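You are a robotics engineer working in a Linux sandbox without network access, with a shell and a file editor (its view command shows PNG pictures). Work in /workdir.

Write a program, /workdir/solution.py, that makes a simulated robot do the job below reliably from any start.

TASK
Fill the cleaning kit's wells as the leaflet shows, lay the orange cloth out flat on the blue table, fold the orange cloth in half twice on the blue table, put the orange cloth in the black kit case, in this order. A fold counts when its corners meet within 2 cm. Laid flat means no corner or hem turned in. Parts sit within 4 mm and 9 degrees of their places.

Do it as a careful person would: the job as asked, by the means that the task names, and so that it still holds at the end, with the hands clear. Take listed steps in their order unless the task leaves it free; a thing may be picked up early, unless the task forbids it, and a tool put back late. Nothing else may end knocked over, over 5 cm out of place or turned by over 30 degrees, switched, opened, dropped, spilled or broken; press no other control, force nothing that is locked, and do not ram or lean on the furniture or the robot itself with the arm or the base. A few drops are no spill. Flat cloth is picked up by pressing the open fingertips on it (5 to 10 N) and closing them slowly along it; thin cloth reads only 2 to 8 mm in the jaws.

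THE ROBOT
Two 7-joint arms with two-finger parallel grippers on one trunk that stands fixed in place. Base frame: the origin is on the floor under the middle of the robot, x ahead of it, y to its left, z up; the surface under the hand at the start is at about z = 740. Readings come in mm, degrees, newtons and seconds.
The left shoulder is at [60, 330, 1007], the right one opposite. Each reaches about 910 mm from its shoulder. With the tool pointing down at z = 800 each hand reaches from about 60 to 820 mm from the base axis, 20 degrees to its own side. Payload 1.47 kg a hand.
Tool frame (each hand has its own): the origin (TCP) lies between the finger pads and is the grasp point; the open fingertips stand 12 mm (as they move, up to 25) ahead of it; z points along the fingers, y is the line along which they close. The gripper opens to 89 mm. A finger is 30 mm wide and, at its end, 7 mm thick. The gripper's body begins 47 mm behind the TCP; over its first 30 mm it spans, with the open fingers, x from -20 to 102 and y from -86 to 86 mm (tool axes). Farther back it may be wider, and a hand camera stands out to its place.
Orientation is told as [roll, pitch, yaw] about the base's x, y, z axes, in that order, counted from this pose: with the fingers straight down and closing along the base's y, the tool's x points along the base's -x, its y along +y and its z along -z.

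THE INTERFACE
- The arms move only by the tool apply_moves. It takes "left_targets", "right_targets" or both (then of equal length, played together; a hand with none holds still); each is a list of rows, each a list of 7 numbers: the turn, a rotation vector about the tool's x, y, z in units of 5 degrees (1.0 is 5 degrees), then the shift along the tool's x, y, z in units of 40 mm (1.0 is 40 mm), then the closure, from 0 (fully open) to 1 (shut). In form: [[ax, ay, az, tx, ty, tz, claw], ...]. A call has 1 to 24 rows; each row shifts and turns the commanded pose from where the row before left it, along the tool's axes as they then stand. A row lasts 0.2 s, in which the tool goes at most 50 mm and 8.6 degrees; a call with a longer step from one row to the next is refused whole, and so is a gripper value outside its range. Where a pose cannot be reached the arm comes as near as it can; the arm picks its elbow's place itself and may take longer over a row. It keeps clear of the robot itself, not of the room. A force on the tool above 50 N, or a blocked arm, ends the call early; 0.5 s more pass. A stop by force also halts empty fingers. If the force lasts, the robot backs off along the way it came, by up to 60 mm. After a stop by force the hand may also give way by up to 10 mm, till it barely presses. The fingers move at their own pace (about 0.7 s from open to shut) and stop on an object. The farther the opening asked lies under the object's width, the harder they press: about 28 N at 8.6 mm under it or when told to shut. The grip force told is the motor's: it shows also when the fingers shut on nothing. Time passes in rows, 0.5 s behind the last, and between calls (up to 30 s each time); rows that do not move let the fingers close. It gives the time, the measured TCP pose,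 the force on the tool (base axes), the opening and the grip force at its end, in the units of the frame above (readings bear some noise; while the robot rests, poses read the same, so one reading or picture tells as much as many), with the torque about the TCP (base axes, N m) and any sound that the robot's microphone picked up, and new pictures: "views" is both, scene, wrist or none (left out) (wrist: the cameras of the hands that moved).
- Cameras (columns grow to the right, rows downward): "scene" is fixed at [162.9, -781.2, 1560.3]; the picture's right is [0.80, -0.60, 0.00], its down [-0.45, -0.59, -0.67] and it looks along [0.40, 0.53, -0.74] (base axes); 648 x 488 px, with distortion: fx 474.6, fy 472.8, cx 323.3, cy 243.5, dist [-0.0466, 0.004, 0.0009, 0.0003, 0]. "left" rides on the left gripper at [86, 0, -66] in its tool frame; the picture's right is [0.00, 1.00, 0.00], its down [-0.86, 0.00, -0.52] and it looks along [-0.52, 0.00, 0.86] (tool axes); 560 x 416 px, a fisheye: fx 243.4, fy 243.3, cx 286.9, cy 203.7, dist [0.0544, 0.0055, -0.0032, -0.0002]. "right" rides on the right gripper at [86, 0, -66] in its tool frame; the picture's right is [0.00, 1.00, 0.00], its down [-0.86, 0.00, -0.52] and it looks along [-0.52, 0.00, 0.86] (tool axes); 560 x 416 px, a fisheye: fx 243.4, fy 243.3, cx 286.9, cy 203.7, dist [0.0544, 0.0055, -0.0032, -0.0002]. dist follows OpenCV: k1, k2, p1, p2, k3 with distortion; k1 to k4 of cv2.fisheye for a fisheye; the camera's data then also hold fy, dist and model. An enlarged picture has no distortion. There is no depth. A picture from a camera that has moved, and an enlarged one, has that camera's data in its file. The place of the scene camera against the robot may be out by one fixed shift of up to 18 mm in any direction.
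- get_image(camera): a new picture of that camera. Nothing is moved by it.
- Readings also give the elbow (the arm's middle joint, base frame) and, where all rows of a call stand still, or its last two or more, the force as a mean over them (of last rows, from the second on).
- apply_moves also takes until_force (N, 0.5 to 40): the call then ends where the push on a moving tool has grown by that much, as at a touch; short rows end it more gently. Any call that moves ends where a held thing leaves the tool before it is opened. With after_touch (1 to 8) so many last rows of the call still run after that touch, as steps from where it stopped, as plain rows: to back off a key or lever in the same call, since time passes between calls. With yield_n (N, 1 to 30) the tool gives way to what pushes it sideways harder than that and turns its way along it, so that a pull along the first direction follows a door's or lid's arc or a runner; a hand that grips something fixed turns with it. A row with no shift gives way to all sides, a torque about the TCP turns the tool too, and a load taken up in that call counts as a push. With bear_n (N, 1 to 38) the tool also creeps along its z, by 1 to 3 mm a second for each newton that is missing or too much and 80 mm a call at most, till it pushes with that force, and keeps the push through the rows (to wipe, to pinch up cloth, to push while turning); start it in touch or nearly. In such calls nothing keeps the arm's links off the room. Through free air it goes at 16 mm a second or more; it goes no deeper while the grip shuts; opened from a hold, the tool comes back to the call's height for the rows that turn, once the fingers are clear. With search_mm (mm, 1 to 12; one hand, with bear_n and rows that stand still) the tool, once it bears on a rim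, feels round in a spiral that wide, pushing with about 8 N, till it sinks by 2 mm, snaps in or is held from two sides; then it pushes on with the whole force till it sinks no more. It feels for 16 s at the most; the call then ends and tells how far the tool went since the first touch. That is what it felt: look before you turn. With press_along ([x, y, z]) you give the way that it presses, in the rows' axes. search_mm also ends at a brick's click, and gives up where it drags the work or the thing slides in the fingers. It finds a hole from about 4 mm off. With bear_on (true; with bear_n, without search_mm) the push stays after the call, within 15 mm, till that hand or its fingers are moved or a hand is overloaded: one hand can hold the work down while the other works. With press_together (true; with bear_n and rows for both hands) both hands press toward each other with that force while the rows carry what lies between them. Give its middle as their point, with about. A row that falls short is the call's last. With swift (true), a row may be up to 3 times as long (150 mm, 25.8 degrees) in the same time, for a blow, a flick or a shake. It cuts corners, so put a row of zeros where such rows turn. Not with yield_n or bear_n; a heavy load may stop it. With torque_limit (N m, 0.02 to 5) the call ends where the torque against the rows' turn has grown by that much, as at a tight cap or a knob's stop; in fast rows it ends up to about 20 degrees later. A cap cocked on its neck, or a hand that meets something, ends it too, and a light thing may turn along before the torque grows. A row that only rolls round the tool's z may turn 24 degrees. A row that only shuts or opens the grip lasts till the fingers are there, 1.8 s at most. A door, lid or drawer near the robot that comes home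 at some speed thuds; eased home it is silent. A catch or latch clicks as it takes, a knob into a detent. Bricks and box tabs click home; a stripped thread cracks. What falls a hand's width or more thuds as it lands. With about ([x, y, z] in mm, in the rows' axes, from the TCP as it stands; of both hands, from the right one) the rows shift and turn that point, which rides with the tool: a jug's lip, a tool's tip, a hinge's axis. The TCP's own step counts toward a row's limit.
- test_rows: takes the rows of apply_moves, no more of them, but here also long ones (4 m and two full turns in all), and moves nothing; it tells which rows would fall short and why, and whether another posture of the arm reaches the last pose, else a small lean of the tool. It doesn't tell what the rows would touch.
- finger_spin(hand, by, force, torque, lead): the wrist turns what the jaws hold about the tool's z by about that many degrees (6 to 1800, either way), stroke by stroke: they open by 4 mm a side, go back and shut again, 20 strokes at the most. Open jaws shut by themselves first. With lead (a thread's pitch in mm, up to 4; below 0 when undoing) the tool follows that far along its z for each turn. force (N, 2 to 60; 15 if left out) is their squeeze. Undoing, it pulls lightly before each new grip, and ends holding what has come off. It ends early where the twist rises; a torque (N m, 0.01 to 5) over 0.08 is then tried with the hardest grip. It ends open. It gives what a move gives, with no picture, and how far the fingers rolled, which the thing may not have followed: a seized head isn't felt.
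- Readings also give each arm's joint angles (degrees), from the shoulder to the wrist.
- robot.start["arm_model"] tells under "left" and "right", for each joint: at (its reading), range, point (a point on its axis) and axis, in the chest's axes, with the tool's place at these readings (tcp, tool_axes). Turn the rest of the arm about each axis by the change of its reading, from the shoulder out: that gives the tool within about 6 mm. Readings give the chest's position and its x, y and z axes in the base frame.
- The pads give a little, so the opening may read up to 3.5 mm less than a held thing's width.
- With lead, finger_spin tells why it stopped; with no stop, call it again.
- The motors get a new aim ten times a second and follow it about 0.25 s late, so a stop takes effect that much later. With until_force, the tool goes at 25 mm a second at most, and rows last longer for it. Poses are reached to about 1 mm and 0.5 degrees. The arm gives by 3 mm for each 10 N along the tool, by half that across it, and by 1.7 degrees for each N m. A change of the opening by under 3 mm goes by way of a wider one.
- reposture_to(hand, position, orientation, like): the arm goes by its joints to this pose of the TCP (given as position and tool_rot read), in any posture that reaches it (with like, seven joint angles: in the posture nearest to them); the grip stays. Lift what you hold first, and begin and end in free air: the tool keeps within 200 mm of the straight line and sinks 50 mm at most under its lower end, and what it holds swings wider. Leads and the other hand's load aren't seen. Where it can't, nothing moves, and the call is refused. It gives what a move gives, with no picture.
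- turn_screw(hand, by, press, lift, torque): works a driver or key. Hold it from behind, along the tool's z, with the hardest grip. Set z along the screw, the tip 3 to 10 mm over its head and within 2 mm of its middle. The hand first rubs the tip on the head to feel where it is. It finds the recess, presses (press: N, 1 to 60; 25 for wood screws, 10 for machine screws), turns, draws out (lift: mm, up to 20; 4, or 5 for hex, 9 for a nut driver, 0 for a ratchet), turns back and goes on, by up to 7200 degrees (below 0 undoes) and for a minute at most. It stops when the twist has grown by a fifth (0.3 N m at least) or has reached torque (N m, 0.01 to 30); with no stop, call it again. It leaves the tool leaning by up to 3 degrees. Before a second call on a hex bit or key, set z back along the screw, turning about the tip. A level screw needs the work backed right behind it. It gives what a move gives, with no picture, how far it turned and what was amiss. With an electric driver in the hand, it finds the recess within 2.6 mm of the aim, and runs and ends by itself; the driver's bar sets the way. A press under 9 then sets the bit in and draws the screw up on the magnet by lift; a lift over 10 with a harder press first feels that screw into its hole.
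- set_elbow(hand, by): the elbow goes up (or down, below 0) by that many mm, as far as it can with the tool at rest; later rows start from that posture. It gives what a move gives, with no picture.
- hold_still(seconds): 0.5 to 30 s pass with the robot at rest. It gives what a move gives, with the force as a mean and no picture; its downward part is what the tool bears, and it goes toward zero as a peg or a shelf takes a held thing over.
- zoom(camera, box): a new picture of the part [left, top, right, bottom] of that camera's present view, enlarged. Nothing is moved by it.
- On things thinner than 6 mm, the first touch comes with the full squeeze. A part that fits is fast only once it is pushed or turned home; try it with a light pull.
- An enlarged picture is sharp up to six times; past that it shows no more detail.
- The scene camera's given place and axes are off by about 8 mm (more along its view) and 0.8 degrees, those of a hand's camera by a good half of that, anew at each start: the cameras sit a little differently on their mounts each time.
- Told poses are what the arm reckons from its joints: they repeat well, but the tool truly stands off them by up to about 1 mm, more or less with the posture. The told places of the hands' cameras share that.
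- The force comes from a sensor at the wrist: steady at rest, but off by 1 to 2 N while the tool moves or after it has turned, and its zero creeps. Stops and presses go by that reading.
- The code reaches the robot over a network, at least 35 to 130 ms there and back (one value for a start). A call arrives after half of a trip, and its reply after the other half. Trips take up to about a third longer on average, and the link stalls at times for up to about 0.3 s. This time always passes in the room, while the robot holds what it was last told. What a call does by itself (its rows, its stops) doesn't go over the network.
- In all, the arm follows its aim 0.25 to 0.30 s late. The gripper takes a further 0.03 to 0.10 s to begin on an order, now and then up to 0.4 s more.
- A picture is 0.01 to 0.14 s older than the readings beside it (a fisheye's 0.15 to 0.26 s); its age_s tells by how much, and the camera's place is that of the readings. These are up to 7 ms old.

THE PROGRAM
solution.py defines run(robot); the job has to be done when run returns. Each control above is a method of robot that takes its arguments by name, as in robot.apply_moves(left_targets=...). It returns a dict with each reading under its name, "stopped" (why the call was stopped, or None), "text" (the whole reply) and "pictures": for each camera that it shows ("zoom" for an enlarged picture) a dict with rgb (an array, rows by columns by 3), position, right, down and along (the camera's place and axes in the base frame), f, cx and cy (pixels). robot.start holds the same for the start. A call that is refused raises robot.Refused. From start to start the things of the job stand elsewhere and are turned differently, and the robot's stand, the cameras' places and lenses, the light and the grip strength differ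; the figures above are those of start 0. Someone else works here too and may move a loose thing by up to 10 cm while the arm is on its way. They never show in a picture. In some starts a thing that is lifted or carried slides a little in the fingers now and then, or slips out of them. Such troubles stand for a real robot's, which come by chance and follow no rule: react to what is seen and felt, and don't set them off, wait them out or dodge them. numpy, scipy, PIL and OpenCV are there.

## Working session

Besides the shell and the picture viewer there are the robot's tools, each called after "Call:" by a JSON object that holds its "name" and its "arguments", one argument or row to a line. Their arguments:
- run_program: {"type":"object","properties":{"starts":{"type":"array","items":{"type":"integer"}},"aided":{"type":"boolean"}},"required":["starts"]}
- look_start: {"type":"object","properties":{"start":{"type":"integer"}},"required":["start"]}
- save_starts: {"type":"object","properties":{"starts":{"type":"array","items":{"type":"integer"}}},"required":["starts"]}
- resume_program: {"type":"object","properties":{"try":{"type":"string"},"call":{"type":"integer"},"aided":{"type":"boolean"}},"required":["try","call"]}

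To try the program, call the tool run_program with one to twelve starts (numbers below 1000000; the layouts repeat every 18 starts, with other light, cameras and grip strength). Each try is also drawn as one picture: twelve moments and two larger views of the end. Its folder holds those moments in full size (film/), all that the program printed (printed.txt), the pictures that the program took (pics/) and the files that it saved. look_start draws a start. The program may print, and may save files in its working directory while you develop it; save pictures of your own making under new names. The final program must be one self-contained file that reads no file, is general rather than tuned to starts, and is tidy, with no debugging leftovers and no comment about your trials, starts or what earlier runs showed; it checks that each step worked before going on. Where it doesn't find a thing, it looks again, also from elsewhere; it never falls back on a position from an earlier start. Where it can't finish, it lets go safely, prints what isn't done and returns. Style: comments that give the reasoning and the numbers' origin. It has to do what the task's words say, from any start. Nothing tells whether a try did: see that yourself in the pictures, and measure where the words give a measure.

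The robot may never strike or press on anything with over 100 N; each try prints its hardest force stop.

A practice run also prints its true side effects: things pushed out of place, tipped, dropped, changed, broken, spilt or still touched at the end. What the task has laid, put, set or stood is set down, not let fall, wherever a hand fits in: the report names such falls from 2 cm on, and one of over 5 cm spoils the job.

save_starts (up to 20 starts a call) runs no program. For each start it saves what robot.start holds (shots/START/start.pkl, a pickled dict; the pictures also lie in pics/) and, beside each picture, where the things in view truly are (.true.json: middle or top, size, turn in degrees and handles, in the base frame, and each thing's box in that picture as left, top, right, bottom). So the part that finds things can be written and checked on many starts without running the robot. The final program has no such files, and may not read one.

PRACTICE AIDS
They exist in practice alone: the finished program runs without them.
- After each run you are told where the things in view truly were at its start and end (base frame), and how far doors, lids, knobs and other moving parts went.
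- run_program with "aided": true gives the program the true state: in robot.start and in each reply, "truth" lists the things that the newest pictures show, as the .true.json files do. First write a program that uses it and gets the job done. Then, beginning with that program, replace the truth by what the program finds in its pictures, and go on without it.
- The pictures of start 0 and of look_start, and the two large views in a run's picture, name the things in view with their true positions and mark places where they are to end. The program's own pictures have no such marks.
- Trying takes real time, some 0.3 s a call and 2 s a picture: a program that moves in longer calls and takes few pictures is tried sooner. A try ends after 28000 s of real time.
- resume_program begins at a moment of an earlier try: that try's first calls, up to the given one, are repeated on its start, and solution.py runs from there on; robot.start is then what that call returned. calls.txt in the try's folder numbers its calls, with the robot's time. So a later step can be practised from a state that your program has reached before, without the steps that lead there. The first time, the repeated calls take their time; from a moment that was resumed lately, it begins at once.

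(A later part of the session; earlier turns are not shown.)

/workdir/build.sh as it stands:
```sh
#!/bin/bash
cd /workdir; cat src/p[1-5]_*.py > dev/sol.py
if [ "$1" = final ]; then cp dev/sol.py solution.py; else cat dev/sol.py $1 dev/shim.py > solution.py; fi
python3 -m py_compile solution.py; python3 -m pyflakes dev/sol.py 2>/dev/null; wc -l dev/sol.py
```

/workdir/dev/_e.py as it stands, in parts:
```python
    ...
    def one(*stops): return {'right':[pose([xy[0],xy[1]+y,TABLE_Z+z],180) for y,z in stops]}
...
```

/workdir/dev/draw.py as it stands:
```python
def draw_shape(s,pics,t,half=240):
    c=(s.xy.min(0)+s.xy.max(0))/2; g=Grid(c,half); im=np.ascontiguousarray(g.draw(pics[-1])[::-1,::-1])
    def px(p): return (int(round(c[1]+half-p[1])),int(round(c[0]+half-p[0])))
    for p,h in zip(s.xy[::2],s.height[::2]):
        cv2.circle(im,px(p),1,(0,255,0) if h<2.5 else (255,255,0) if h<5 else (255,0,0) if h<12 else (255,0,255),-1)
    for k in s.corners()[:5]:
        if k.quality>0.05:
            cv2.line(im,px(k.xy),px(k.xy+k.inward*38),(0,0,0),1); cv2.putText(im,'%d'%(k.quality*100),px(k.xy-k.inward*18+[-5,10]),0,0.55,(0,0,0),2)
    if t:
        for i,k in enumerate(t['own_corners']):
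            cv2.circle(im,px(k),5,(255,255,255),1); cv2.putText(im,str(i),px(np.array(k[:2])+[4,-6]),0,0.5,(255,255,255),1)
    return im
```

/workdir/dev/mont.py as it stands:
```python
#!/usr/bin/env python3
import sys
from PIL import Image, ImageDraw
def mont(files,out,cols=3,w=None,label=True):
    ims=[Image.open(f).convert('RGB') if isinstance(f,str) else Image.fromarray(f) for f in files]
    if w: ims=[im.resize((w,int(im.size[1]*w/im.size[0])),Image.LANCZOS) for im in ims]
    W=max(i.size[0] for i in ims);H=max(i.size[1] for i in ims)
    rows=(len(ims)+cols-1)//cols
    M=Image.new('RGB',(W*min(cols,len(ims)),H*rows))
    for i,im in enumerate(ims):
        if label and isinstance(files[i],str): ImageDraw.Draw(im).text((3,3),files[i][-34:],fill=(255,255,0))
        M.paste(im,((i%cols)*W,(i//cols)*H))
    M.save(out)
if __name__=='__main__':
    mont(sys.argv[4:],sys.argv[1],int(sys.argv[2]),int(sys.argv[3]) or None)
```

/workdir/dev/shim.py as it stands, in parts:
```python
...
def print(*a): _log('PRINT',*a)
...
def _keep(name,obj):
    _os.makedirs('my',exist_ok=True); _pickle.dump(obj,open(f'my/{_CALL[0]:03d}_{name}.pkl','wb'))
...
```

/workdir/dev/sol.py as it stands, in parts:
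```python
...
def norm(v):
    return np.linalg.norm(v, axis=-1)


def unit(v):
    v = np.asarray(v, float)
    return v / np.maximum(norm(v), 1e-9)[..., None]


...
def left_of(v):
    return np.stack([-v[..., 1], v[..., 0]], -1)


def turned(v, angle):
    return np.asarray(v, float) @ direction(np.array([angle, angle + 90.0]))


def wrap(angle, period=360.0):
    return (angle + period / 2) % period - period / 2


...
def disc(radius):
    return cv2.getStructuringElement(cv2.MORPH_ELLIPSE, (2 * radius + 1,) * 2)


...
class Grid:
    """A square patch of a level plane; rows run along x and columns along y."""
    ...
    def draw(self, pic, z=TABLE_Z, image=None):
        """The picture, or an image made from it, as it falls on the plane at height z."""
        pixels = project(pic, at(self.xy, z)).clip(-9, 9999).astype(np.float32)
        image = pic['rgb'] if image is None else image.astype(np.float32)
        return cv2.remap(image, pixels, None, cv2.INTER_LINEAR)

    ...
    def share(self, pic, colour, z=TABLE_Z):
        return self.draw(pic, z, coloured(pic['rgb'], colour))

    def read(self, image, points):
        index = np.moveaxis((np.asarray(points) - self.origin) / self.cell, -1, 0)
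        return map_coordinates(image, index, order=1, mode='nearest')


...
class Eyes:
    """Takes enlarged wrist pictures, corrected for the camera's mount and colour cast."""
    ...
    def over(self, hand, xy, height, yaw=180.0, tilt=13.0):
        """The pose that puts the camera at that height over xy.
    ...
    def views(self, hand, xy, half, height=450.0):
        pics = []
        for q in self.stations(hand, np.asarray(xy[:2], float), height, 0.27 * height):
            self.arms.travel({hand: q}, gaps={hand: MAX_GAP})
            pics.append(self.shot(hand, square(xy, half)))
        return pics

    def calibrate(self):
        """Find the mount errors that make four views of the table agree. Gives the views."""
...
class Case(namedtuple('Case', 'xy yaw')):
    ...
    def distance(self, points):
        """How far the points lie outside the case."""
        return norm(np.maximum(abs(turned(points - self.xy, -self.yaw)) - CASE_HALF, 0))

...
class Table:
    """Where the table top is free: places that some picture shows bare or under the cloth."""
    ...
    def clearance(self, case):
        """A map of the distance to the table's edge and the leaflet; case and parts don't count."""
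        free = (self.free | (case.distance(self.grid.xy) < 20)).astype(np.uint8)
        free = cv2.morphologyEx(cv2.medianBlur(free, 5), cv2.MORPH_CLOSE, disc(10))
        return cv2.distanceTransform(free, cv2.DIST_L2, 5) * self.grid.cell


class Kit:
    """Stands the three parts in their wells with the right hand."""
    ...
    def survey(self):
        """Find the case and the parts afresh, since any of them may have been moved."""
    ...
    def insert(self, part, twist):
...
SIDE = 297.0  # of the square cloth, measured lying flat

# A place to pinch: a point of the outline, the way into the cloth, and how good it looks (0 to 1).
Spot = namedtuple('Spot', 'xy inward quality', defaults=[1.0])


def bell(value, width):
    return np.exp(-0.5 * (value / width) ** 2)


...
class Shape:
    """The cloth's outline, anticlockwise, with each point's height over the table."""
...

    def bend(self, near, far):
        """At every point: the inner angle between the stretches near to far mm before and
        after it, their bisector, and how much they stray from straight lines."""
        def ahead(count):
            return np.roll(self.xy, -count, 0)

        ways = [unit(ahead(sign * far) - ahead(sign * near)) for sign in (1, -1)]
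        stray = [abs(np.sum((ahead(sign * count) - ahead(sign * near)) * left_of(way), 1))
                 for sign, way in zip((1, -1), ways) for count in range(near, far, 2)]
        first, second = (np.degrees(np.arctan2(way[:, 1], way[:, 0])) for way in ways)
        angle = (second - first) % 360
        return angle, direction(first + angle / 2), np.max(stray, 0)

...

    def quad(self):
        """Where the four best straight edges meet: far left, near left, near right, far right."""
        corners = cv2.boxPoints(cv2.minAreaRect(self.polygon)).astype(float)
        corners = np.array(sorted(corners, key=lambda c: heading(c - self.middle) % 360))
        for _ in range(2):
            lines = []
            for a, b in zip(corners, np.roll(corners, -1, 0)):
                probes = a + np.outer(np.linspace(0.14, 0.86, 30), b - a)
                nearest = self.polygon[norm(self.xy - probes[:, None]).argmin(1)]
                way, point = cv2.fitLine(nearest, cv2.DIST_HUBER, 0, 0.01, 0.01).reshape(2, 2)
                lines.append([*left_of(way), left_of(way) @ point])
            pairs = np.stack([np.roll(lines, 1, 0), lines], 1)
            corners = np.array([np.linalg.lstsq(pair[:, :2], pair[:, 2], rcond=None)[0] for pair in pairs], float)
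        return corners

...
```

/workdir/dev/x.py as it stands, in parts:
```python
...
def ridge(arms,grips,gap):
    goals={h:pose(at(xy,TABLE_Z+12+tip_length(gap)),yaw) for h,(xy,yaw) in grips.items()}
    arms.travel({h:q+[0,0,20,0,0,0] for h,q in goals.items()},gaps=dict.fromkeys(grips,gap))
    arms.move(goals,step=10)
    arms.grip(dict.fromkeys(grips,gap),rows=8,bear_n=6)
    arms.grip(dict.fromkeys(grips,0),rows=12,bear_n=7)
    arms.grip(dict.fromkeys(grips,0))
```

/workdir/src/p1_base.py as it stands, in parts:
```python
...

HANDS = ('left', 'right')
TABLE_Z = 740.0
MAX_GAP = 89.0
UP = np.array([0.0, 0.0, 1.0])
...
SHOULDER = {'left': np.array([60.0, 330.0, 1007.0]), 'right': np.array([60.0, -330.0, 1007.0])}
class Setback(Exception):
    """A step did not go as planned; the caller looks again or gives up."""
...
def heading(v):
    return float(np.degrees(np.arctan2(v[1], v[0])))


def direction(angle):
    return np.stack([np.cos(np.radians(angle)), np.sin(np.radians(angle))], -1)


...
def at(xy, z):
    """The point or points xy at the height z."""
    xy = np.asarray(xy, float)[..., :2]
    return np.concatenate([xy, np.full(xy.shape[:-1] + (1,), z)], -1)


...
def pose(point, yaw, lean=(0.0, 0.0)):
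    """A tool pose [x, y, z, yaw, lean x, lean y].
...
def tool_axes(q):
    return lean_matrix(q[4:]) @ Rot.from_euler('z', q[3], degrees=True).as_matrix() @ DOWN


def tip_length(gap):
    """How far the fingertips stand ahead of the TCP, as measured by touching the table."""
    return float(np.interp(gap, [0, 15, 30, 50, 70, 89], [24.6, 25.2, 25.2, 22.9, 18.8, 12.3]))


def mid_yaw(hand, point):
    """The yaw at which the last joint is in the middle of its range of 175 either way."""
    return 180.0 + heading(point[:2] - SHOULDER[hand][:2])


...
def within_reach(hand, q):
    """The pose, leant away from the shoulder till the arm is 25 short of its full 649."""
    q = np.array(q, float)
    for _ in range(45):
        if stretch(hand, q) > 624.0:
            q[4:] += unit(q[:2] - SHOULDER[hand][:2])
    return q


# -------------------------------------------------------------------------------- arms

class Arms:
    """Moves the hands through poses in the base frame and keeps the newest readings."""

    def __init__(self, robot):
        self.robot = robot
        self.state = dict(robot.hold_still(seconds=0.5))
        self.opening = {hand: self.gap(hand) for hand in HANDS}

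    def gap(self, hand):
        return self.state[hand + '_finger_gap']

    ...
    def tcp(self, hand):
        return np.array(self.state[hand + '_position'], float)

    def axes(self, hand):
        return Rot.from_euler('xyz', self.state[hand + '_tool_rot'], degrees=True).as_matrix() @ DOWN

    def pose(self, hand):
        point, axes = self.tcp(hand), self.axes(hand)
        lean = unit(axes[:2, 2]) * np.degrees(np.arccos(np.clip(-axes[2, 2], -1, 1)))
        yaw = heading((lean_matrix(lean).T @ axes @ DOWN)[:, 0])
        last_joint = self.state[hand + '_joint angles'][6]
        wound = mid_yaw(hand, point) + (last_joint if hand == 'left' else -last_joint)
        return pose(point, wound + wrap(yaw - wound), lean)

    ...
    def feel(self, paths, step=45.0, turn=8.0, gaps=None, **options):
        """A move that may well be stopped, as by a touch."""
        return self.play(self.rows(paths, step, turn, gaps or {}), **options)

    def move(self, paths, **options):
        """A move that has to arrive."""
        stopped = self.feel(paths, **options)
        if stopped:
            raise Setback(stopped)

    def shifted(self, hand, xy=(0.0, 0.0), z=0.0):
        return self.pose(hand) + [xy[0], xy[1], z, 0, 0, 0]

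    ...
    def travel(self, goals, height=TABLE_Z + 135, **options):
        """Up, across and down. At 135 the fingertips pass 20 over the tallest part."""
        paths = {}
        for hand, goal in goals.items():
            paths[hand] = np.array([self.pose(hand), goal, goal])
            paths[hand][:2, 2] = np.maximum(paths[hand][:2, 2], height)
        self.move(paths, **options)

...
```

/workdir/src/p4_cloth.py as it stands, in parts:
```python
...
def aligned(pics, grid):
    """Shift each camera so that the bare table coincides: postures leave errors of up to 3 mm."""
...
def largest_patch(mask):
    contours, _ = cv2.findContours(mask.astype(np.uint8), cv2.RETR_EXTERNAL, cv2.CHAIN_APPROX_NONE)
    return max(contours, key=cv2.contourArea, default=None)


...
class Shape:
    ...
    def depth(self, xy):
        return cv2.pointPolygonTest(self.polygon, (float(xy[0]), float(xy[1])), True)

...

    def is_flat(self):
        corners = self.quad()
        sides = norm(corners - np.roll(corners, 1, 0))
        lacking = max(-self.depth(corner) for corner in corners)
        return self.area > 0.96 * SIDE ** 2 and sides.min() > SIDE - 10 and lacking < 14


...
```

```bash
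cd /workdir && python3 - <<'E'
import re
s=open('src/p4_cloth.py').read()
s=s.replace('''# A place to pinch: a point of the outline, the way into the cloth, and how good it looks (0 to 1).
Spot = namedtuple('Spot', 'xy inward quality', defaults=[1.0])
''','''# A place to pinch: a point of the edge, the way into the cloth, how much it looks like a
# corner (0 to 1), and how far along the outline it lies.
Spot = namedtuple('Spot', 'xy inward quality along', defaults=[1.0, 0])
''')
a=s.index('    def bend(self'); b=s.index('    def quad(self')
s=s[:a]+'''    def edges(self, first, last):
        """For every point, the stretch from `first` to `last` mm further on: its start, its
        way, and how much it looks like a hem, which is straight and lies on the table."""
        steps = np.linspace(first, last, 13).astype(int)
        points = np.array([np.roll(self.xy, -step, 0) for step in steps])
        way = unit(points[-1] - points[0])
        stray = abs(cross(points - points[0], way)).max(0)
        height = np.median([np.roll(self.height, -step) for step in steps], 0)
        return points[0], way, bell(stray, 5) * (0.25 + 0.75 * bell(np.maximum(height - 3, 0), 6))

    def corners(self):
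        """Likely corners, best first. A creased tip is blunt, so hems that stop short count too."""
        found = []
        for short, trust in ((4, 1.0), (14, 0.85), (26, 0.7)):
            (a, way_a, hem_a), (b, way_b, hem_b) = (self.edges(s * short, s * (short + 36)) for s in (1, -1))
            sine = np.maximum(cross(way_a, way_b), 0.3)
            angle = np.degrees(np.arctan2(cross(way_a, way_b), np.sum(way_a * way_b, 1))) % 360
            back_a, back_b = cross(a - b, way_b) / sine, cross(a - b, way_a) / sine
            quality = trust * hem_a * hem_b * bell(angle - 90, 15) * bell(back_a - back_b, 15)
            found += map(Spot, a - way_a * back_a[:, None], unit(way_a + way_b), quality, range(len(a)))
        spots = []
        for spot in sorted((s for s in found if s.quality > 0.005), key=lambda s: -s.quality):
            if all(abs(wrap(spot.along - other.along, len(self.xy))) > 45 for other in spots):
                spots.append(spot)
        return spots

    def rim(self):
        """Spots all round the outline, for when no corner can be had."""
        inward = left_of(unit(np.roll(self.xy, -15, 0) - np.roll(self.xy, 15, 0)))
        return [Spot(self.xy[i], inward[i], 0.02 * bell(self.height[i], 12), i) for i in range(0, len(self.xy), 25)]

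'''+s[b:]
open('src/p4_cloth.py','w').write(s)
s=open('src/p1_base.py').read()
s=s.replace('''def turned(v, angle):''','''def cross(a, b):
    return np.sum(left_of(a) * b, -1)


def turned(v, angle):''')
open('src/p1_base.py','w').write(s)
E
./build.sh; cat > dev/t4.py <<'E'
import sys,pickle,glob; sys.path.insert(0,'dev')
from sol import *
exec(open('dev/draw.py').read())
from mont import mont
ims=[]
for f in sorted(sum([glob.glob(p) for p in sys.argv[1:]],[])):
    pics,c,half,t=pickle.load(open(f,'rb')); s=Shape(pics,Grid(c,half)); K=np.array(t['own_corners'])[:,:2]
    print(f[5:],'%.2f'%(s.area/SIDE**2),[(round(k.quality,2).item(),int(norm(K-k.xy).argmin()),int(norm(K-k.xy).min()),k.along) for k in s.corners()[:5] if k.quality>0.03])
    ims.append(draw_shape(s,pics,t))
mont(ims[:12],'pics/a.png',4,400)
E
python3 dev/t4.py 'runs/025_start1*/my/*shape.pkl'
```

```text
1052 dev/sol.py
025_start109/my/096_shape.pkl 0.25 [(0.99, 3, 2, 473), (0.08, 3, 84, 393), (0.05, 3, 52, 519), (0.05, 2, 44, 182), (0.04, 0, 36, 672)]
025_start109/my/114_shape.pkl 0.82 [(0.95, 0, 1, 1060), (0.94, 1, 1, 779), (0.69, 3, 24, 291)]
025_start109/my/136_shape.pkl 0.97 [(0.93, 2, 1, 830), (0.86, 0, 3, 250), (0.69, 3, 24, 536), (0.66, 1, 38, 1116)]
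025_start109/my/154_shape.pkl 0.52 [(0.8, 0, 2, 673), (0.41, 2, 3, 224), (0.13, 0, 50, 627), (0.07, 1, 40, 925)]
025_start109/my/177_shape.pkl 0.47 [(0.41, 1, 8, 616), (0.13, 0, 8, 883), (0.1, 2, 80, 337), (0.09, 2, 63, 384)]
025_start109/my/204_shape.pkl 0.37 [(0.69, 3, 223, 1080), (0.4, 3, 248, 140), (0.09, 2, 114, 817), (0.05, 0, 10, 680)]
025_start109/my/218_shape.pkl 0.17 [(0.14, 0, 81, 347), (0.14, 3, 94, 9), (0.09, 1, 34, 190)]
025_start110/my/108_shape.pkl 0.23 [(0.99, 3, 1, 359), (0.15, 3, 102, 263), (0.06, 2, 93, 99), (0.05, 0, 40, 529), (0.04, 3, 57, 406)]
025_start110/my/126_shape.pkl 0.59 [(0.96, 0, 0, 922), (0.68, 3, 11, 289), (0.29, 1, 29, 744), (0.06, 2, 91, 474)]
025_start110/my/148_shape.pkl 0.92 [(0.98, 1, 1, 587), (0.9, 0, 0, 885), (0.37, 3, 25, 4), (0.11, 2, 17, 318)]
025_start110/my/168_shape.pkl 0.91 [(0.91, 0, 0, 864), (0.39, 1, 7, 576), (0.32, 3, 26, 0), (0.18, 2, 14, 316)]
025_start110/my/186_shape.pkl 0.51 [(0.98, 2, 0, 800), (0.16, 1, 86, 950), (0.15, 0, 12, 308), (0.09, 3, 95, 654)]
025_start110/my/204_shape.pkl 0.55 [(0.92, 2, 1, 159), (0.89, 0, 0, 624), (0.14, 3, 131, 949), (0.11, 1, 57, 392)]
025_start110/my/227_shape.pkl 0.56 [(0.21, 3, 19, 399), (0.09, 2, 21, 102), (0.05, 2, 89, 25), (0.04, 0, 11, 672)]
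025_start114/my/102_shape.pkl 0.23 [(0.95, 3, 0, 433), (0.54, 2, 71, 178), (0.12, 3, 91, 347), (0.07, 0, 37, 559)]
025_start114/my/120_shape.pkl 0.66 [(0.99, 0, 1, 950), (0.51, 3, 12, 277), (0.37, 1, 43, 733), (0.03, 2, 90, 467)]
025_start114/my/142_shape.pkl 0.90 [(0.98, 2, 2, 758), (0.78, 0, 1, 189), (0.39, 3, 9, 464), (0.07, 1, 23, 1013)]
025_start114/my/160_shape.pkl 0.57 [(0.94, 2, 1, 279), (0.57, 3, 5, 566), (0.34, 1, 5, 974)]
025_start114/my/182_shape.pkl 0.91 [(0.65, 2, 1, 231), (0.61, 0, 6, 793), (0.49, 1, 29, 1068), (0.48, 3, 3, 507)]
025_start114/my/200_shape.pkl 0.45 [(0.9, 0, 0, 637), (0.82, 2, 2, 212), (0.37, 0, 48, 683), (0.13, 3, 72, 525)]
025_start114/my/222_shape.pkl 0.50 [(0.61, 1, 18, 334), (0.39, 2, 36, 66), (0.23, 2, 54, 5), (0.19, 0, 15, 571)]
```

```bash
cd /workdir && python3 - <<'E'
s=open('src/p4_cloth.py').read()
a=s.index('    def is_flat(self')
s=s[:a]+'''    def square_corners(self):
        corners = self.quad()
        inward = unit(unit(np.roll(corners, 1, 0) - corners) + unit(np.roll(corners, -1, 0) - corners))
        return [Spot(xy, way) for xy, way in zip(corners, inward)]

    def sides(self):
        """The lengths of the far, left, near and right sides."""
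        corners = self.quad()
        return norm(corners - np.roll(corners, 1, 0))

    def blunt_corners(self):
        """A pinch creases a corner 20 mm from its tip; if 17 are missing, the tip is all but upright."""
        return [spot for spot in self.square_corners() if self.depth(spot.xy) < -17]

    def is_spread(self):
        return self.area > 0.955 * SIDE ** 2 and self.sides().min() > SIDE - 14


def cloth_in(pic, grid):
    """The middle of the cloth as the picture shows it and whether all of it is in view, or None."""
    contour = largest_patch(grid.share(pic, 'orange') > 0.5)
    if contour is None or cv2.contourArea(contour) * grid.cell ** 2 < 2000:
        return None
    rows, cols = contour[:, 0, ::-1].T
    in_view = cv2.erode(grid.seen(pic).astype(np.uint8), disc(3), borderValue=0)
    points = grid.xy[rows, cols]
    return (points.min(0) + points.max(0)) / 2, bool(in_view[rows, cols].all())


# ---------------------------------------------------------------------- handling the cloth

class Cloth:
    """Lays the cloth flat, folds it and stows it."""
    GAP = 55.0  # jaws before a pinch
    BITE = 38.0  # inner finger to hem; with less the cloth doesn't buckle up into the jaws
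    SIDEWAYS = {'left': 1.0, 'right': -1.0}
    YAW = {'left': 270.0, 'right': 90.0}  # closing along x, with the cameras facing apart

    def __init__(self, arms, eyes, table, case, seen):
        self.arms, self.eyes, self.table, self.case = arms, eyes, table, case
        self.where = seen
        self.clearance = table.clearance(case)
        self.place = self.free_place()

    def free_place(self):
        """The middle of the free square nearest to the robot, with room for fingers all round."""
        clear = (self.clearance > 40) & (self.case.distance(self.table.grid.xy) > 80)
        cells = int(SIDE / self.table.grid.cell) | 1
        places = self.table.grid.xy[cv2.erode(clear.astype(np.uint8), np.ones((cells, cells))) > 0]
        places = places[places[:, 1] > self.case.xy[1] + SIDE]
        if not len(places):
            raise Setback('there is no room for the cloth on the table')
        return places[(places[:, 0] + 0.2 * abs(places[:, 1] - 60)).argmin()]

    def park(self, hand):
        goal = pose([400, self.SIDEWAYS[hand] * 480 + 100, 1020], self.YAW[hand])
        if norm(self.arms.tcp(hand) - goal[:3]) > 20:
            self.arms.travel({hand: goal})

    def look(self, hand='left', half=270.0, height=450.0):
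        """Find the cloth's outline, beginning where it was last."""
        self.park(OTHER[hand])
        elsewhere = [self.place + (0, y) for y in (0, 280, -250)]
        for _ in range(6):
            pics = self.eyes.views(hand, self.where, half, height)
            grid = Grid(self.where, half + 60)
            found = [cloth_in(pic, grid) for pic in pics]
            if all(f and f[1] for f in found):
                shape = Shape(aligned(pics, grid), grid)
                self.where = shape.middle
                return shape
            if any(found):
                self.where = np.mean([f[0] for f in found if f], 0)
            elif elsewhere:
                self.where = elsewhere.pop(0)
            half, height = 330.0, 450.0
        raise Setback('the orange cloth is not to be seen')

    # ---- pinching and letting go

    def pinch(self, grips, lean=0.0, gap=GAP, bite=BITE):
        """Pinch at the spots; grips maps each hand to its spot and yaw.

        At a hem the inner finger pins the cloth and stays where it is, for it would drag all
        of the cloth along; the outer one starts on the table and pushes the hem up into a
        ridge. At a spot with no inward way both fingers draw the cloth together.
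        """
        arms = self.arms
        goals = {hand: by_tips(hand, spot.xy + spot.inward * (bite - gap / 2), 12, yaw, lean * spot.inward, gap)
                 for hand, (spot, yaw) in grips.items()}
        arms.travel({hand: q + [0, 0, 20, 0, 0, 0] for hand, q in goals.items()}, gaps=dict.fromkeys(grips, gap))
        arms.move(goals, step=10)
        arms.grip(dict.fromkeys(grips, gap), rows=8, bear_n=5)
        if any(norm(spot.inward) for spot, _ in grips.values()):
            arms.feel({hand: arms.shifted(hand, spot.inward * gap / 2) for hand, (spot, _) in grips.items()},
                      step=2.3, gaps=dict.fromkeys(grips, 0), bear_n=7)
        else:
            arms.grip(dict.fromkeys(grips, 0), rows=12, bear_n=7)
        arms.grip(dict.fromkeys(grips, 0))
        self.check_hold(grips)

    def check_hold(self, hands):
        if min(self.arms.gap(hand) for hand in hands) < 0.7:  # one layer reads 1.5 or more
            raise Setback('the cloth is not in the fingers')

    def carry(self, paths, **options):
        self.arms.move(paths, **options)
        self.check_hold(paths)

    def release(self, ways, gap=46.0, stroke=32.0):
        """Let go of edges that were laid down going the given ways.

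        The leading finger opens alone, so the edge falls forward. The pinch has creased it;
        the trailing finger strokes it outward and presses it down.
        """
        arms, gaps = self.arms, dict.fromkeys(ways, gap)
        arms.feel({hand: arms.shifted(hand, way * gap / 2) for hand, way in ways.items()}, step=4, gaps=gaps)
        arms.grip(gaps)
        if stroke:
            arms.move({hand: arms.shifted(hand, way * stroke, -2) for hand, way in ways.items()}, step=6)
            arms.grip(gaps, rows=6, bear_n=6)
        arms.move({hand: arms.shifted(hand, z=60) for hand in ways}, step=20)

    def drop(self):
        """After a setback, lower what is still held onto the table and let go."""
        arms = self.arms
        hands = [hand for hand in HANDS if arms.opening[hand] < 1 and arms.gap(hand) > 0.7]
        if hands:
            arms.feel({hand: arms.shifted(hand, z=min(TABLE_Z + 65 - arms.tcp(hand)[2], 0)) for hand in hands}, step=25)
            self.where = arms.tcp(hands[0])[:2]
        arms.grip({hand: max(arms.opening[hand], 46.0) for hand in HANDS})

    def grip_at(self, hand, spot, wanted):
        """The spot and yaw nearest to the wanted yaw that the wrist allows, and how safe they are."""
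        middle = mid_yaw(hand, spot.xy)
        yaw = np.clip(wanted, middle - 160, middle + 160)
        spot = spot._replace(inward=turned(spot.inward, yaw - wanted))
        centre = spot.xy + spot.inward * (self.BITE - self.GAP / 2)
        fingers = centre + turned([(x, y) for x in (-15, 15) for y in (-35, 35)], yaw)
        free = self.table.grid.read(self.clearance, fingers).min() > 2 and self.case.distance(fingers).min() > 15
        lean = by_tips(hand, centre, 0, yaw)[4:]  # a lean along the jaws' way lifts one finger off
        return (spot, yaw), free * bell(yaw - wanted, 25) * bell(norm(lean), 12) * bell(lean @ spot.inward, 4)

    # ---- laying flat

    def lay_flat(self):
        done = []
        for _ in range(10):
            shape = self.look()
            blunt = shape.blunt_corners()
            if shape.is_spread() and not blunt:
                return shape
            pair = self.best_pair(shape)
            try:
                if shape.is_spread() and done[-1:] != ['smooth']:
                    done.append('smooth')
                    self.smooth(blunt)
                elif pair and done[-2:] != ['two', 'two'] and done[-1:] != ['smooth']:
                    done.append('two')
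                    self.lay_by_two(pair)
                else:
                    done.append('one')
                    self.lay_by_one(shape)
            except Setback as setback:
                print(f'laying the cloth flat: {setback}')
                self.drop()
        raise Setback('the cloth does not lie flat')

    def best_pair(self, shape):
        """Grips for the two corners that look most like the ends of one hem, or None."""
        best, choice = 0.05, None
        for spots in permutations(shape.corners(), 2):
            across = spots[0].xy - spots[1].xy
            swing = wrap(heading(across) - 90)
            spare = (spots[1].along - spots[0].along) % len(shape.xy) - SIDE
            # Blunt tips and pleats shorten the outline between them, but nothing lengthens it.
            score = bell(min(spare + 15, 0), 45) * bell(max(spare, 0), 15) * bell(swing, 80)
            grips = {}
            for hand, spot in zip(HANDS, spots):
                twist = wrap(heading(spot.inward) - swing)
                grips[hand], safety = self.grip_at(hand, spot, self.YAW[hand] + swing + twist)
                score *= np.sqrt(spot.quality) * safety * bell(twist + 45 * self.SIDEWAYS[hand], 35)
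            if score > best and norm(across) > 190 and abs(swing) < 110:
                best, choice = score, grips
        return choice

    def lay_by_one(self, shape):
        """Hang the cloth from one corner and trail it toward the near right, turning it over.

        It opens to a kite, with one hem lying straight along the near side.
        """
        arms, hand, yaw = self.arms, 'left', 160.0
        way = direction(yaw + 90)
        options = [self.grip_at(hand, spot, yaw + wrap(heading(spot.inward) - heading(way)))
                   for spot in shape.corners() + shape.rim()]
        grip, safety = max(options, key=lambda option: option[0][0].quality * option[1])
        if safety < 0.01:
            raise Setback('no edge of the cloth can be pinched')
        self.pinch({hand: grip})
        end = self.place + (10, -70)

        def before(distance, height):
            return by_tips(hand, end - way * distance, height, yaw)

        self.carry({hand: [arms.shifted(hand, z=150), before(440, 420)]}, step=35)
        self.carry({hand: [before(120, 65), before(0, 10)]}, step=30)
        self.where = end - way * 160
        self.release({hand: way})

    def abreast(self, width, *stops):
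        """Paths for two hands that hold the cloth between them.

        A stop gives the fingertips' distance from the near side of the place and their height,
        then how far the fingers lean toward each other and how far the jaws turn inward.
        """
        return {hand: [by_tips(hand, self.place + (x - SIDE / 2, side * width / 2), z,
                               self.YAW[hand] - side * twist, (0, -side * lean)) for x, z, lean, twist in stops]
                for hand, side in self.SIDEWAYS.items()}

    def width(self):
        return norm(self.arms.tips('left') - self.arms.tips('right'))

    def lay_by_two(self, grips):
        """Hang the cloth from two corners, pull the hem taut and trail it toward the robot.

        The fingers point along the cloth's diagonals, or its side hems would curl.
        """
        arms = self.arms
        self.pinch(grips)
        self.carry({hand: arms.shifted(hand, z=140) for hand in HANDS}, step=30)
        self.carry(self.abreast(self.width() - 10, (170, 320, 35, 0)), step=30)
        arms.feel(self.abreast(310, (170, 320, 35, 0)), step=5, until_force=2.5)
        self.check_hold(HANDS)
        taut = self.width() - 6
        self.carry(self.abreast(taut, (345, 310, 35, 0)), step=30)
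        self.carry(self.abreast(taut, (180, 130, 30, 15), (105, 50, 12, 35), (28, 10, 0, 45)), step=25)
        self.where = self.place
        self.release({hand: unit([-1, side]) for hand, side in self.SIDEWAYS.items()})

    def smooth(self, corners):
        """Stroke turned-up corners outward, the fingertips skimming the cloth, and press them down."""
        arms = self.arms
        for spot in corners:
            hand = min(HANDS, key=lambda h: norm(spot.xy - SHOULDER[h][:2]))
            self.park(OTHER[hand])
            middle = mid_yaw(hand, spot.xy)
            yaw = middle + wrap(heading(spot.inward) - 90 - middle, 180)
            stops = [by_tips(hand, spot.xy + spot.inward * depth, z, yaw) for depth, z in ((70, 30), (70, 6), (8, 6))]
            arms.travel({hand: stops[0]}, gaps={hand: 0})
            arms.move({hand: stops[1:]}, step=8)
            arms.grip({hand: 0}, rows=6, bear_n=6)
            arms.move({hand: arms.shifted(hand, z=60)}, step=20)

    # ---- folding

    def fold_once(self, shape):
        """Lift the cloth by the middles of its side hems, so that it hangs in halves, and lay it down."""
        arms = self.arms
        far_left, near_left, near_right, far_right = shape.quad()
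        middles = {'left': (far_left + near_left) / 2, 'right': (far_right + near_right) / 2}
        across = unit(middles['left'] - middles['right'])
        self.pinch({hand: (Spot(middles[hand] - across * side * 18, np.zeros(2)), self.YAW[hand] + heading(across) - 90)
                    for hand, side in self.SIDEWAYS.items()}, gap=50)
        width = self.width()
        self.carry({hand: arms.shifted(hand, z=150) for hand in HANDS}, step=20)
        self.carry(self.abreast(width, (215, 145, 0, 0), (110, 50, 0, 0), (55, 30, 0, 0)), step=15)
        self.where = self.place - (50, 0)
        self.release(dict.fromkeys(HANDS, np.array([-1.0, 0.0])), stroke=0)

    def fold_again(self, shape):
        """Carry the left edge over onto the right one. The corners lie at the far side."""
        arms, hand = self.arms, 'left'
        far_left, near_left, near_right, far_right = shape.quad()
        start, goal = (far + 62 * unit(near - far) for far, near in ((far_left, near_left), (far_right, near_right)))
        way = unit(goal - start)
        yaw = heading(way) + 270
        self.pinch({hand: (Spot(start, way), yaw)}, lean=5, bite=36)
        start, goal = start + 36 * way, goal - 36 * way
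        arc = [by_tips(hand, start + (goal - start) * (1 - np.cos(a)) / 2, 75 * np.sin(a) + 12 * a / np.pi, yaw)
               for a in np.linspace(0, np.pi, 13)[1:]]
        self.carry({hand: arc}, step=18)
        self.where = (far_right + near_right) / 2 - way * SIDE / 4
        self.release({hand: way}, gap=50, stroke=0)
'''
open('src/p4_cloth.py','w').write(s)
s=open('src/p1_base.py').read()
s=s.replace('''HANDS = ('left', 'right')
''','''HANDS = ('left', 'right')
OTHER = {'left': 'right', 'right': 'left'}
''')
s=s.replace('''    return q


# ----------''','''    return q


def by_tips(hand, xy, height, yaw, lean=(0.0, 0.0), gap=0.0):
    """The pose within reach that puts the point between the fingertips at that height over xy."""
    tips = at(xy, TABLE_Z + height)
    q = pose(tips, yaw, lean)
    for _ in range(2):
        q = within_reach(hand, q)
        q[:3] = tips - tool_axes(q)[:, 2] * tip_length(gap)
    return q


# ----------''')
s=s.replace('''    def axes(self, hand):''','''    def tips(self, hand):
        return self.tcp(hand) + self.axes(hand)[:, 2] * tip_length(self.gap(hand))

    def axes(self, hand):''')
open('src/p1_base.py','w').write(s)
E
cat > dev/e2.py <<'E'

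def run(robot):
    arms = Arms(robot)
    eyes = Eyes(arms)
    pics = eyes.calibrate()
    table = Table(pics['left'] + pics['right'])
    kit = Kit(arms, eyes, table)
    kit.survey()
    seen = [cloth_in(pic, table.grid) for pic in pics['left']]
    cloth = Cloth(arms, eyes, table, kit.case, np.mean([s[0] for s in seen if s], 0))
    _keep('ctx',(eyes.mount,eyes.gain,table.free,tuple(kit.case)))
    cloth.lay_by_one(cloth.look())
    cloth.lay_by_two(cloth.best_pair(cloth.look()))
    s=cloth.look()
    if s.is_spread() and s.blunt_corners():
        cloth.smooth(s.blunt_corners()); s=cloth.look()
    if s.is_spread():
        cloth.fold_once(s)
        cloth.fold_again(cloth.look(half=210,height=330))
        cloth.look(half=150,height=300)
E
sed -i 's/    except Exception: _log(.CRASH.,_tb.format_exc()); raise/    except Exception: _log("CRASH",_tb.format_exc()[-700:].replace("\\n"," ¦ "))/' dev/shim.py; tail -5 dev/shim.py
cat > dev/B <<'E'
#!/bin/bash
cd /workdir; cat dev/x.py $1 > dev/_e.py; ./build.sh dev/_e.py; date
E
chmod +x dev/B; dev/B dev/e2.py; nproc
```

```text
def run(robot):
    exec(open('/workdir/dev/watch.py').read(),globals())
    try: _run(_Spy(robot))
    except Exception: _log("CRASH",_tb.format_exc()[-700:].replace("\n"," ¦ "))
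    _log('END')
1142 dev/sol.py
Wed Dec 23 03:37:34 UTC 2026
2
```

Call:
{"name": "run_program", "arguments": {
  "starts": [0,3,5,7,9,11,12,17],
  "aided": true
}}

```text
start 0: the program ran to its end; ended at 123 s after 70 calls; force stops 0; side effects: none; picture: runs/027_start0/film.png
truly, at the start (base frame, mm): solvent bottle middle [653.0, -310.0, 784.0], turned 165.0 degrees; swab tube middle [674.0, -152.0, 781.0], turned 86.0 degrees; reel cleaner middle [671.0, -207.0, 776.0], turned -148.0 degrees; orange cloth middle [622.0, 219.0, 757.0], its own corners [[572.0, 295.0, 746.0], [615.0, 216.0, 741.0], [558.0, 186.0, 757.0], [682.0, 321.0, 741.0]], 26% lying open; blue table top [680.0, 50.0, 740.0], turned -90.0 degrees; black kit case top [490.0, -204.0, 744.0], turned -90.0 degrees; black kit case middle [490.0, -240.0, 755.0], turned -90.0 degrees
truly, at the end (base frame, mm): solvent bottle middle [653.0, -310.0, 784.0], turned 165.0 degrees; swab tube middle [674.0, -152.0, 781.0], turned 86.0 degrees; reel cleaner middle [671.0, -207.0, 776.0], turned -148.0 degrees; orange cloth middle [516.0, 133.0, 743.0], its own corners [[393.0, 236.0, 741.0], [640.0, 250.0, 741.0], [663.0, -14.0, 747.0], [377.0, -4.0, 754.0]], 95% lying open; blue table top [680.0, 50.0, 740.0], turned -90.0 degrees; black kit case top [490.0, -204.0, 744.0], turned -90.0 degrees; black kit case middle [490.0, -240.0, 755.0], turned -90.0 degrees

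start 3: the program ran to its end; ended at 184 s after 102 calls; force stops 0; side effects: none; picture: runs/027_start3/film.png
truly, at the start (base frame, mm): solvent bottle middle [631.0, -355.0, 784.0], turned 75.0 degrees; swab tube middle [706.0, -317.0, 781.0], turned -6.0 degrees; reel cleaner middle [725.0, -165.0, 776.0], turned 62.0 degrees; orange cloth middle [508.0, 220.0, 761.0], its own corners [[413.0, 243.0, 752.0], [482.0, 205.0, 743.0], [539.0, 124.0, 784.0], [545.0, 347.0, 741.0]], 28% lying open; blue table top [680.0, 0.0, 740.0], turned -90.0 degrees; black kit case top [490.0, -254.0, 744.0], turned -90.0 degrees
truly, at the end (base frame, mm): solvent bottle middle [631.0, -355.0, 784.0], turned 75.0 degrees; swab tube middle [706.0, -317.0, 781.0], turned -6.0 degrees; reel cleaner middle [725.0, -165.0, 776.0], turned 62.0 degrees; orange cloth middle [482.0, -3.0, 746.0], its own corners [[539.0, -55.0, 765.0], [546.0, -71.0, 769.0], [555.0, -72.0, 755.0], [544.0, -73.0, 741.0]], 26% lying open; blue table top [680.0, 0.0, 740.0], turned -90.0 degrees; black kit case top [490.0, -254.0, 744.0], turned -90.0 degrees; black kit case middle [490.0, -290.0, 755.0], turned -90.0 degrees

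start 5: the program ran to its end; ended at 80 s after 48 calls; force stops 0; side effects: none; picture: runs/027_start5/film.png
truly, at the start (base frame, mm): solvent bottle middle [693.0, -269.0, 784.0], turned -67.0 degrees; swab tube middle [524.0, -36.0, 781.0], turned 71.0 degrees; reel cleaner middle [626.0, -447.0, 776.0], turned 17.0 degrees; orange cloth middle [603.0, 328.0, 761.0], its own corners [[553.0, 406.0, 751.0], [573.0, 321.0, 742.0], [526.0, 288.0, 741.0], [687.0, 381.0, 741.0]], 22% lying open; blue table top [680.0, 50.0, 740.0], turned -90.0 degrees; black kit case top [490.0, -204.0, 744.0], turned -90.0 degrees
truly, at the end (base frame, mm): solvent bottle middle [693.0, -269.0, 784.0], turned -67.0 degrees; swab tube middle [515.0, -76.0, 769.0], turned 67.0 degrees; reel cleaner middle [626.0, -447.0, 776.0], turned 17.0 degrees; orange cloth middle [574.0, 224.0, 747.0], its own corners [[678.0, 382.0, 741.0], [577.0, 300.0, 749.0], [523.0, 36.0, 768.0], [612.0, 264.0, 741.0]], 46% lying open; blue table top [680.0, 50.0, 740.0], turned -90.0 degrees; black kit case top [490.0, -204.0, 744.0], turned -90.0 degrees; black kit case middle [490.0, -240.0, 755.0], turned -90.0 degrees

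start 7: the program ran to its end; ended at 129 s after 76 calls; force stops 0; side effects: none; picture: runs/027_start7/film.png
truly, at the start (base frame, mm): solvent bottle middle [596.0, -453.0, 784.0], turned -128.0 degrees; swab tube middle [600.0, -164.0, 781.0], turned -80.0 degrees; reel cleaner middle [660.0, -323.0, 776.0], turned -153.0 degrees; orange cloth middle [560.0, 223.0, 760.0], its own corners [[465.0, 248.0, 745.0], [535.0, 204.0, 743.0], [538.0, 180.0, 763.0], [597.0, 333.0, 741.0]], 28% lying open; blue table top [630.0, 0.0, 740.0], turned -90.0 degrees; black kit case top [440.0, -254.0, 744.0], turned -90.0 degrees; black kit case middle [440.0, -290.0, 755.0], turned -90.0 degrees; leaflet middle [827.0, -327.0, 873.0], turned -97.0 degrees
truly, at the end (base frame, mm): solvent bottle middle [596.0, -453.0, 784.0], turned -128.0 degrees; swab tube middle [600.0, -164.0, 781.0], turned -80.0 degrees; reel cleaner middle [660.0, -323.0, 776.0], turned -153.0 degrees; orange cloth middle [458.0, 83.0, 742.0], its own corners [[312.0, 223.0, 741.0], [589.0, 216.0, 741.0], [574.0, -62.0, 742.0], [323.0, -58.0, 747.0]], 96% lying open; blue table top [630.0, 0.0, 740.0], turned -90.0 degrees; black kit case top [440.0, -254.0, 744.0], turned -90.0 degrees; black kit case middle [440.0, -290.0, 755.0], turned -90.0 degrees

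start 9: the program ran to its end; ended at 47 s after 30 calls; force stops 0; side effects: none; picture: runs/027_start9/film.png
truly, at the start (base frame, mm): solvent bottle middle [554.0, -192.0, 784.0], turned -25.0 degrees; swab tube middle [607.0, -64.0, 781.0], turned 113.0 degrees; reel cleaner middle [578.0, 102.0, 776.0], turned 12.0 degrees; orange cloth middle [485.0, 337.0, 759.0], its own corners [[421.0, 406.0, 751.0], [480.0, 346.0, 741.0], [425.0, 300.0, 745.0], [563.0, 425.0, 741.0]], 27% lying open; blue table top [580.0, 150.0, 740.0], turned -90.0 degrees; black kit case top [390.0, -104.0, 744.0], turned -90.0 degrees
truly, at the end (base frame, mm): solvent bottle middle [554.0, -192.0, 784.0], turned -25.0 degrees; swab tube middle [607.0, -64.0, 781.0], turned 113.0 degrees; reel cleaner middle [578.0, 102.0, 776.0], turned 12.0 degrees; orange cloth middle [485.0, 337.0, 759.0], its own corners [[421.0, 406.0, 751.0], [480.0, 346.0, 741.0], [425.0, 300.0, 745.0], [563.0, 425.0, 741.0]], 27% lying open; blue table top [580.0, 150.0, 740.0], turned -90.0 degrees; black kit case top [390.0, -104.0, 744.0], turned -90.0 degrees; black kit case middle [390.0, -140.0, 755.0], turned -90.0 degrees

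start 11: the program ran to its end; ended at 128 s after 70 calls; force stops 0; side effects: none; picture: runs/027_start11/film.png
truly, at the start (base frame, mm): solvent bottle middle [543.0, 54.0, 784.0], turned -87.0 degrees; swab tube middle [616.0, 94.0, 781.0], turned -34.0 degrees; reel cleaner middle [638.0, -83.0, 776.0], turned -155.0 degrees; orange cloth middle [465.0, 390.0, 759.0], its own corners [[398.0, 460.0, 741.0], [461.0, 399.0, 741.0], [403.0, 354.0, 751.0], [546.0, 485.0, 741.0]], 26% lying open; blue table top [580.0, 150.0, 740.0], turned -90.0 degrees; black kit case top [407.0, -246.0, 744.0], turned 1.0 degrees; black kit case middle [444.0, -245.0, 755.0], turned 1.0 degrees
truly, at the end (base frame, mm): solvent bottle middle [543.0, 54.0, 784.0], turned -87.0 degrees; swab tube middle [616.0, 94.0, 781.0], turned -34.0 degrees; reel cleaner middle [638.0, -83.0, 776.0], turned -155.0 degrees; orange cloth middle [413.0, 97.0, 745.0], its own corners [[279.0, 234.0, 746.0], [568.0, 219.0, 741.0], [487.0, -33.0, 741.0], [281.0, -52.0, 755.0]], 81% lying open; blue table top [580.0, 150.0, 740.0], turned -90.0 degrees; black kit case top [407.0, -246.0, 744.0], turned 1.0 degrees; black kit case middle [444.0, -245.0, 755.0], turned 1.0 degrees

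start 12: the program ran to its end; ended at 44 s after 30 calls; force stops 0; side effects: none; picture: runs/027_start12/film.png
truly, at the start (base frame, mm): solvent bottle middle [794.0, -396.0, 784.0], turned -179.0 degrees; swab tube middle [676.0, -80.0, 781.0], turned 154.0 degrees; reel cleaner middle [739.0, -269.0, 776.0], turned -77.0 degrees; orange cloth middle [608.0, 244.0, 763.0], its own corners [[561.0, 323.0, 760.0], [554.0, 251.0, 743.0], [529.0, 212.0, 741.0], [677.0, 309.0, 741.0]], 21% lying open; blue table top [730.0, 50.0, 740.0], turned -90.0 degrees; black kit case top [540.0, -204.0, 744.0], turned -90.0 degrees
truly, at the end (base frame, mm): solvent bottle middle [794.0, -396.0, 784.0], turned -179.0 degrees; swab tube middle [676.0, -80.0, 781.0], turned 154.0 degrees; reel cleaner middle [739.0, -269.0, 776.0], turned -77.0 degrees; orange cloth middle [608.0, 244.0, 763.0], its own corners [[561.0, 323.0, 760.0], [554.0, 251.0, 743.0], [529.0, 212.0, 741.0], [677.0, 309.0, 741.0]], 21% lying open; blue table top [730.0, 50.0, 740.0], turned -90.0 degrees; black kit case top [540.0, -204.0, 744.0], turned -90.0 degrees; black kit case middle [540.0, -240.0, 755.0], turned -90.0 degrees

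start 17: the program ran to its end; ended at 193 s after 102 calls; force stops 0; side effects: none; picture: runs/027_start17/film.png
truly, at the start (base frame, mm): solvent bottle middle [636.0, -43.0, 784.0], turned 52.0 degrees; swab tube middle [583.0, -204.0, 781.0], turned 61.0 degrees; reel cleaner middle [641.0, -145.0, 776.0], turned -114.0 degrees; orange cloth middle [522.0, 184.0, 758.0], its own corners [[458.0, 257.0, 741.0], [483.0, 198.0, 741.0], [522.0, 52.0, 741.0], [607.0, 278.0, 741.0]], 34% lying open; blue table top [630.0, 0.0, 740.0], turned -90.0 degrees; black kit case top [440.0, -254.0, 744.0], turned -90.0 degrees; black kit case middle [440.0, -290.0, 755.0], turned -90.0 degrees; leaflet middle [791.0, -152.0, 873.0], turned -94.0 degrees
truly, at the end (base frame, mm): solvent bottle middle [636.0, -43.0, 784.0], turned 52.0 degrees; swab tube middle [583.0, -204.0, 781.0], turned 61.0 degrees; reel cleaner middle [641.0, -145.0, 776.0], turned -114.0 degrees; orange cloth middle [430.0, 3.0, 745.0], its own corners [[487.0, -60.0, 762.0], [492.0, -64.0, 764.0], [502.0, -70.0, 744.0], [498.0, -64.0, 741.0]], 25% lying open; blue table top [630.0, 0.0, 740.0], turned -90.0 degrees; black kit case top [440.0, -254.0, 744.0], turned -90.0 degrees; black kit case middle [440.0, -290.0, 755.0], turned -90.0 degrees
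```

```bash
cd /workdir; for r in 0 3 5 7 9 11 12 17; do echo == $r; dev/L 027_start$r "PRINT|CRASH|SHAPE|PLACE" 1000 | sed -E 's/^CRASH.*(.{200})$/CRASH \1/; s/corners \[.*\)\] sides/sides/' ; done; python3 dev/mont.py pics/a.png 4 400 $(for r in 0 3 7 11 17; do ls runs/027_start$r/my/*shape.jpg | sed -n 2,3p; done) runs/027_start5/my/*shape.jpg
```

```text
== 0
PLACE [518. 130.]
SHAPE area 0.246 0.26 sides [92, 159, 207, 191] lack [21, 14, 31, 9]
SHAPE area 0.564 0.59 sides [270, 203, 277, 226] lack [31, 14, 35, 8]
SHAPE area 0.920 0.95 sides [294, 250, 299, 312] lack [24, 10, 25, 4]
== 3
PLACE [522.  78.]
SHAPE area 0.259 0.28 sides [138, 201, 192, 127] lack [2, 26, 8, 24]
SHAPE area 0.678 0.7 sides [310, 265, 253, 219] lack [34, 11, 27, 3]
SHAPE area 0.985 0.99 sides [296, 296, 294, 296] lack [4, 3, 12, 1]
SHAPE area 0.490 0.51 sides [295, 150, 297, 145] lack [7, 2, 2, 10]
SHAPE area 0.245 0.26 sides [145, 149, 150, 146] lack [2, 3, 3, 2]
== 5
PLACE [518. 130.]
SHAPE area 0.208 0.22 sides [188, 178, 161, 71] lack [32, 12, 10, 7]
SHAPE area 0.437 0.46 sides [456, 253, 127, 202] lack [89, 7, 1, 24]
CRASH ^^^^ ¦   File "solution.py", line 937, in pinch ¦     for hand, (spot, yaw) in grips.items()} ¦                              ^^^^^^^^^^^ ¦ AttributeError: 'NoneType' object has no attribute 'items' ¦ 
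== 7
PLACE [466.  90.]
SHAPE area 0.256 0.28 sides [159, 86, 189, 201] lack [15, 4, 18, 7]
SHAPE area 0.534 0.56 sides [254, 198, 261, 221] lack [10, 9, 26, 13]
SHAPE area 0.940 0.96 sides [290, 299, 296, 279] lack [17, 6, 15, 17]
== 9
PLACE [418. 230.]
CRASH ], np.uint8), [contour], 0, 1, -1) ¦ cv2.error: OpenCV(4.12.0) /io/opencv/modules/imgproc/src/drawing.cpp:2426: error: (-215:Assertion failed) p.checkVector(2, CV_32S) > 0 in function 'fillPoly' ¦  ¦ 
== 11
PLACE [422.  90.]
SHAPE area 0.239 0.26 sides [73, 170, 205, 208] lack [10, 7, 31, 1]
SHAPE area 0.815 0.84 sides [290, 332, 299, 210] lack [42, 1, 23, 5]
SHAPE area 0.791 0.81 sides [276, 291, 309, 203] lack [12, 11, 12, 2]
== 12
PLACE [570. 130.]
== 17
PLACE [470.  82.]
SHAPE area 0.319 0.34 sides [121, 203, 242, 158] lack [9, 36, 14, 20]
SHAPE area 0.739 0.75 sides [318, 307, 265, 200] lack [49, 13, 20, 9]
SHAPE area 0.977 0.98 sides [288, 298, 299, 295] lack [6, 4, 9, 9]
SHAPE area 0.503 0.5 sides [300, 148, 300, 150] lack [8, 2, 2, 3]
SHAPE area 0.252 0.25 sides [151, 150, 149, 147] lack [4, 2, 1, 3]
```

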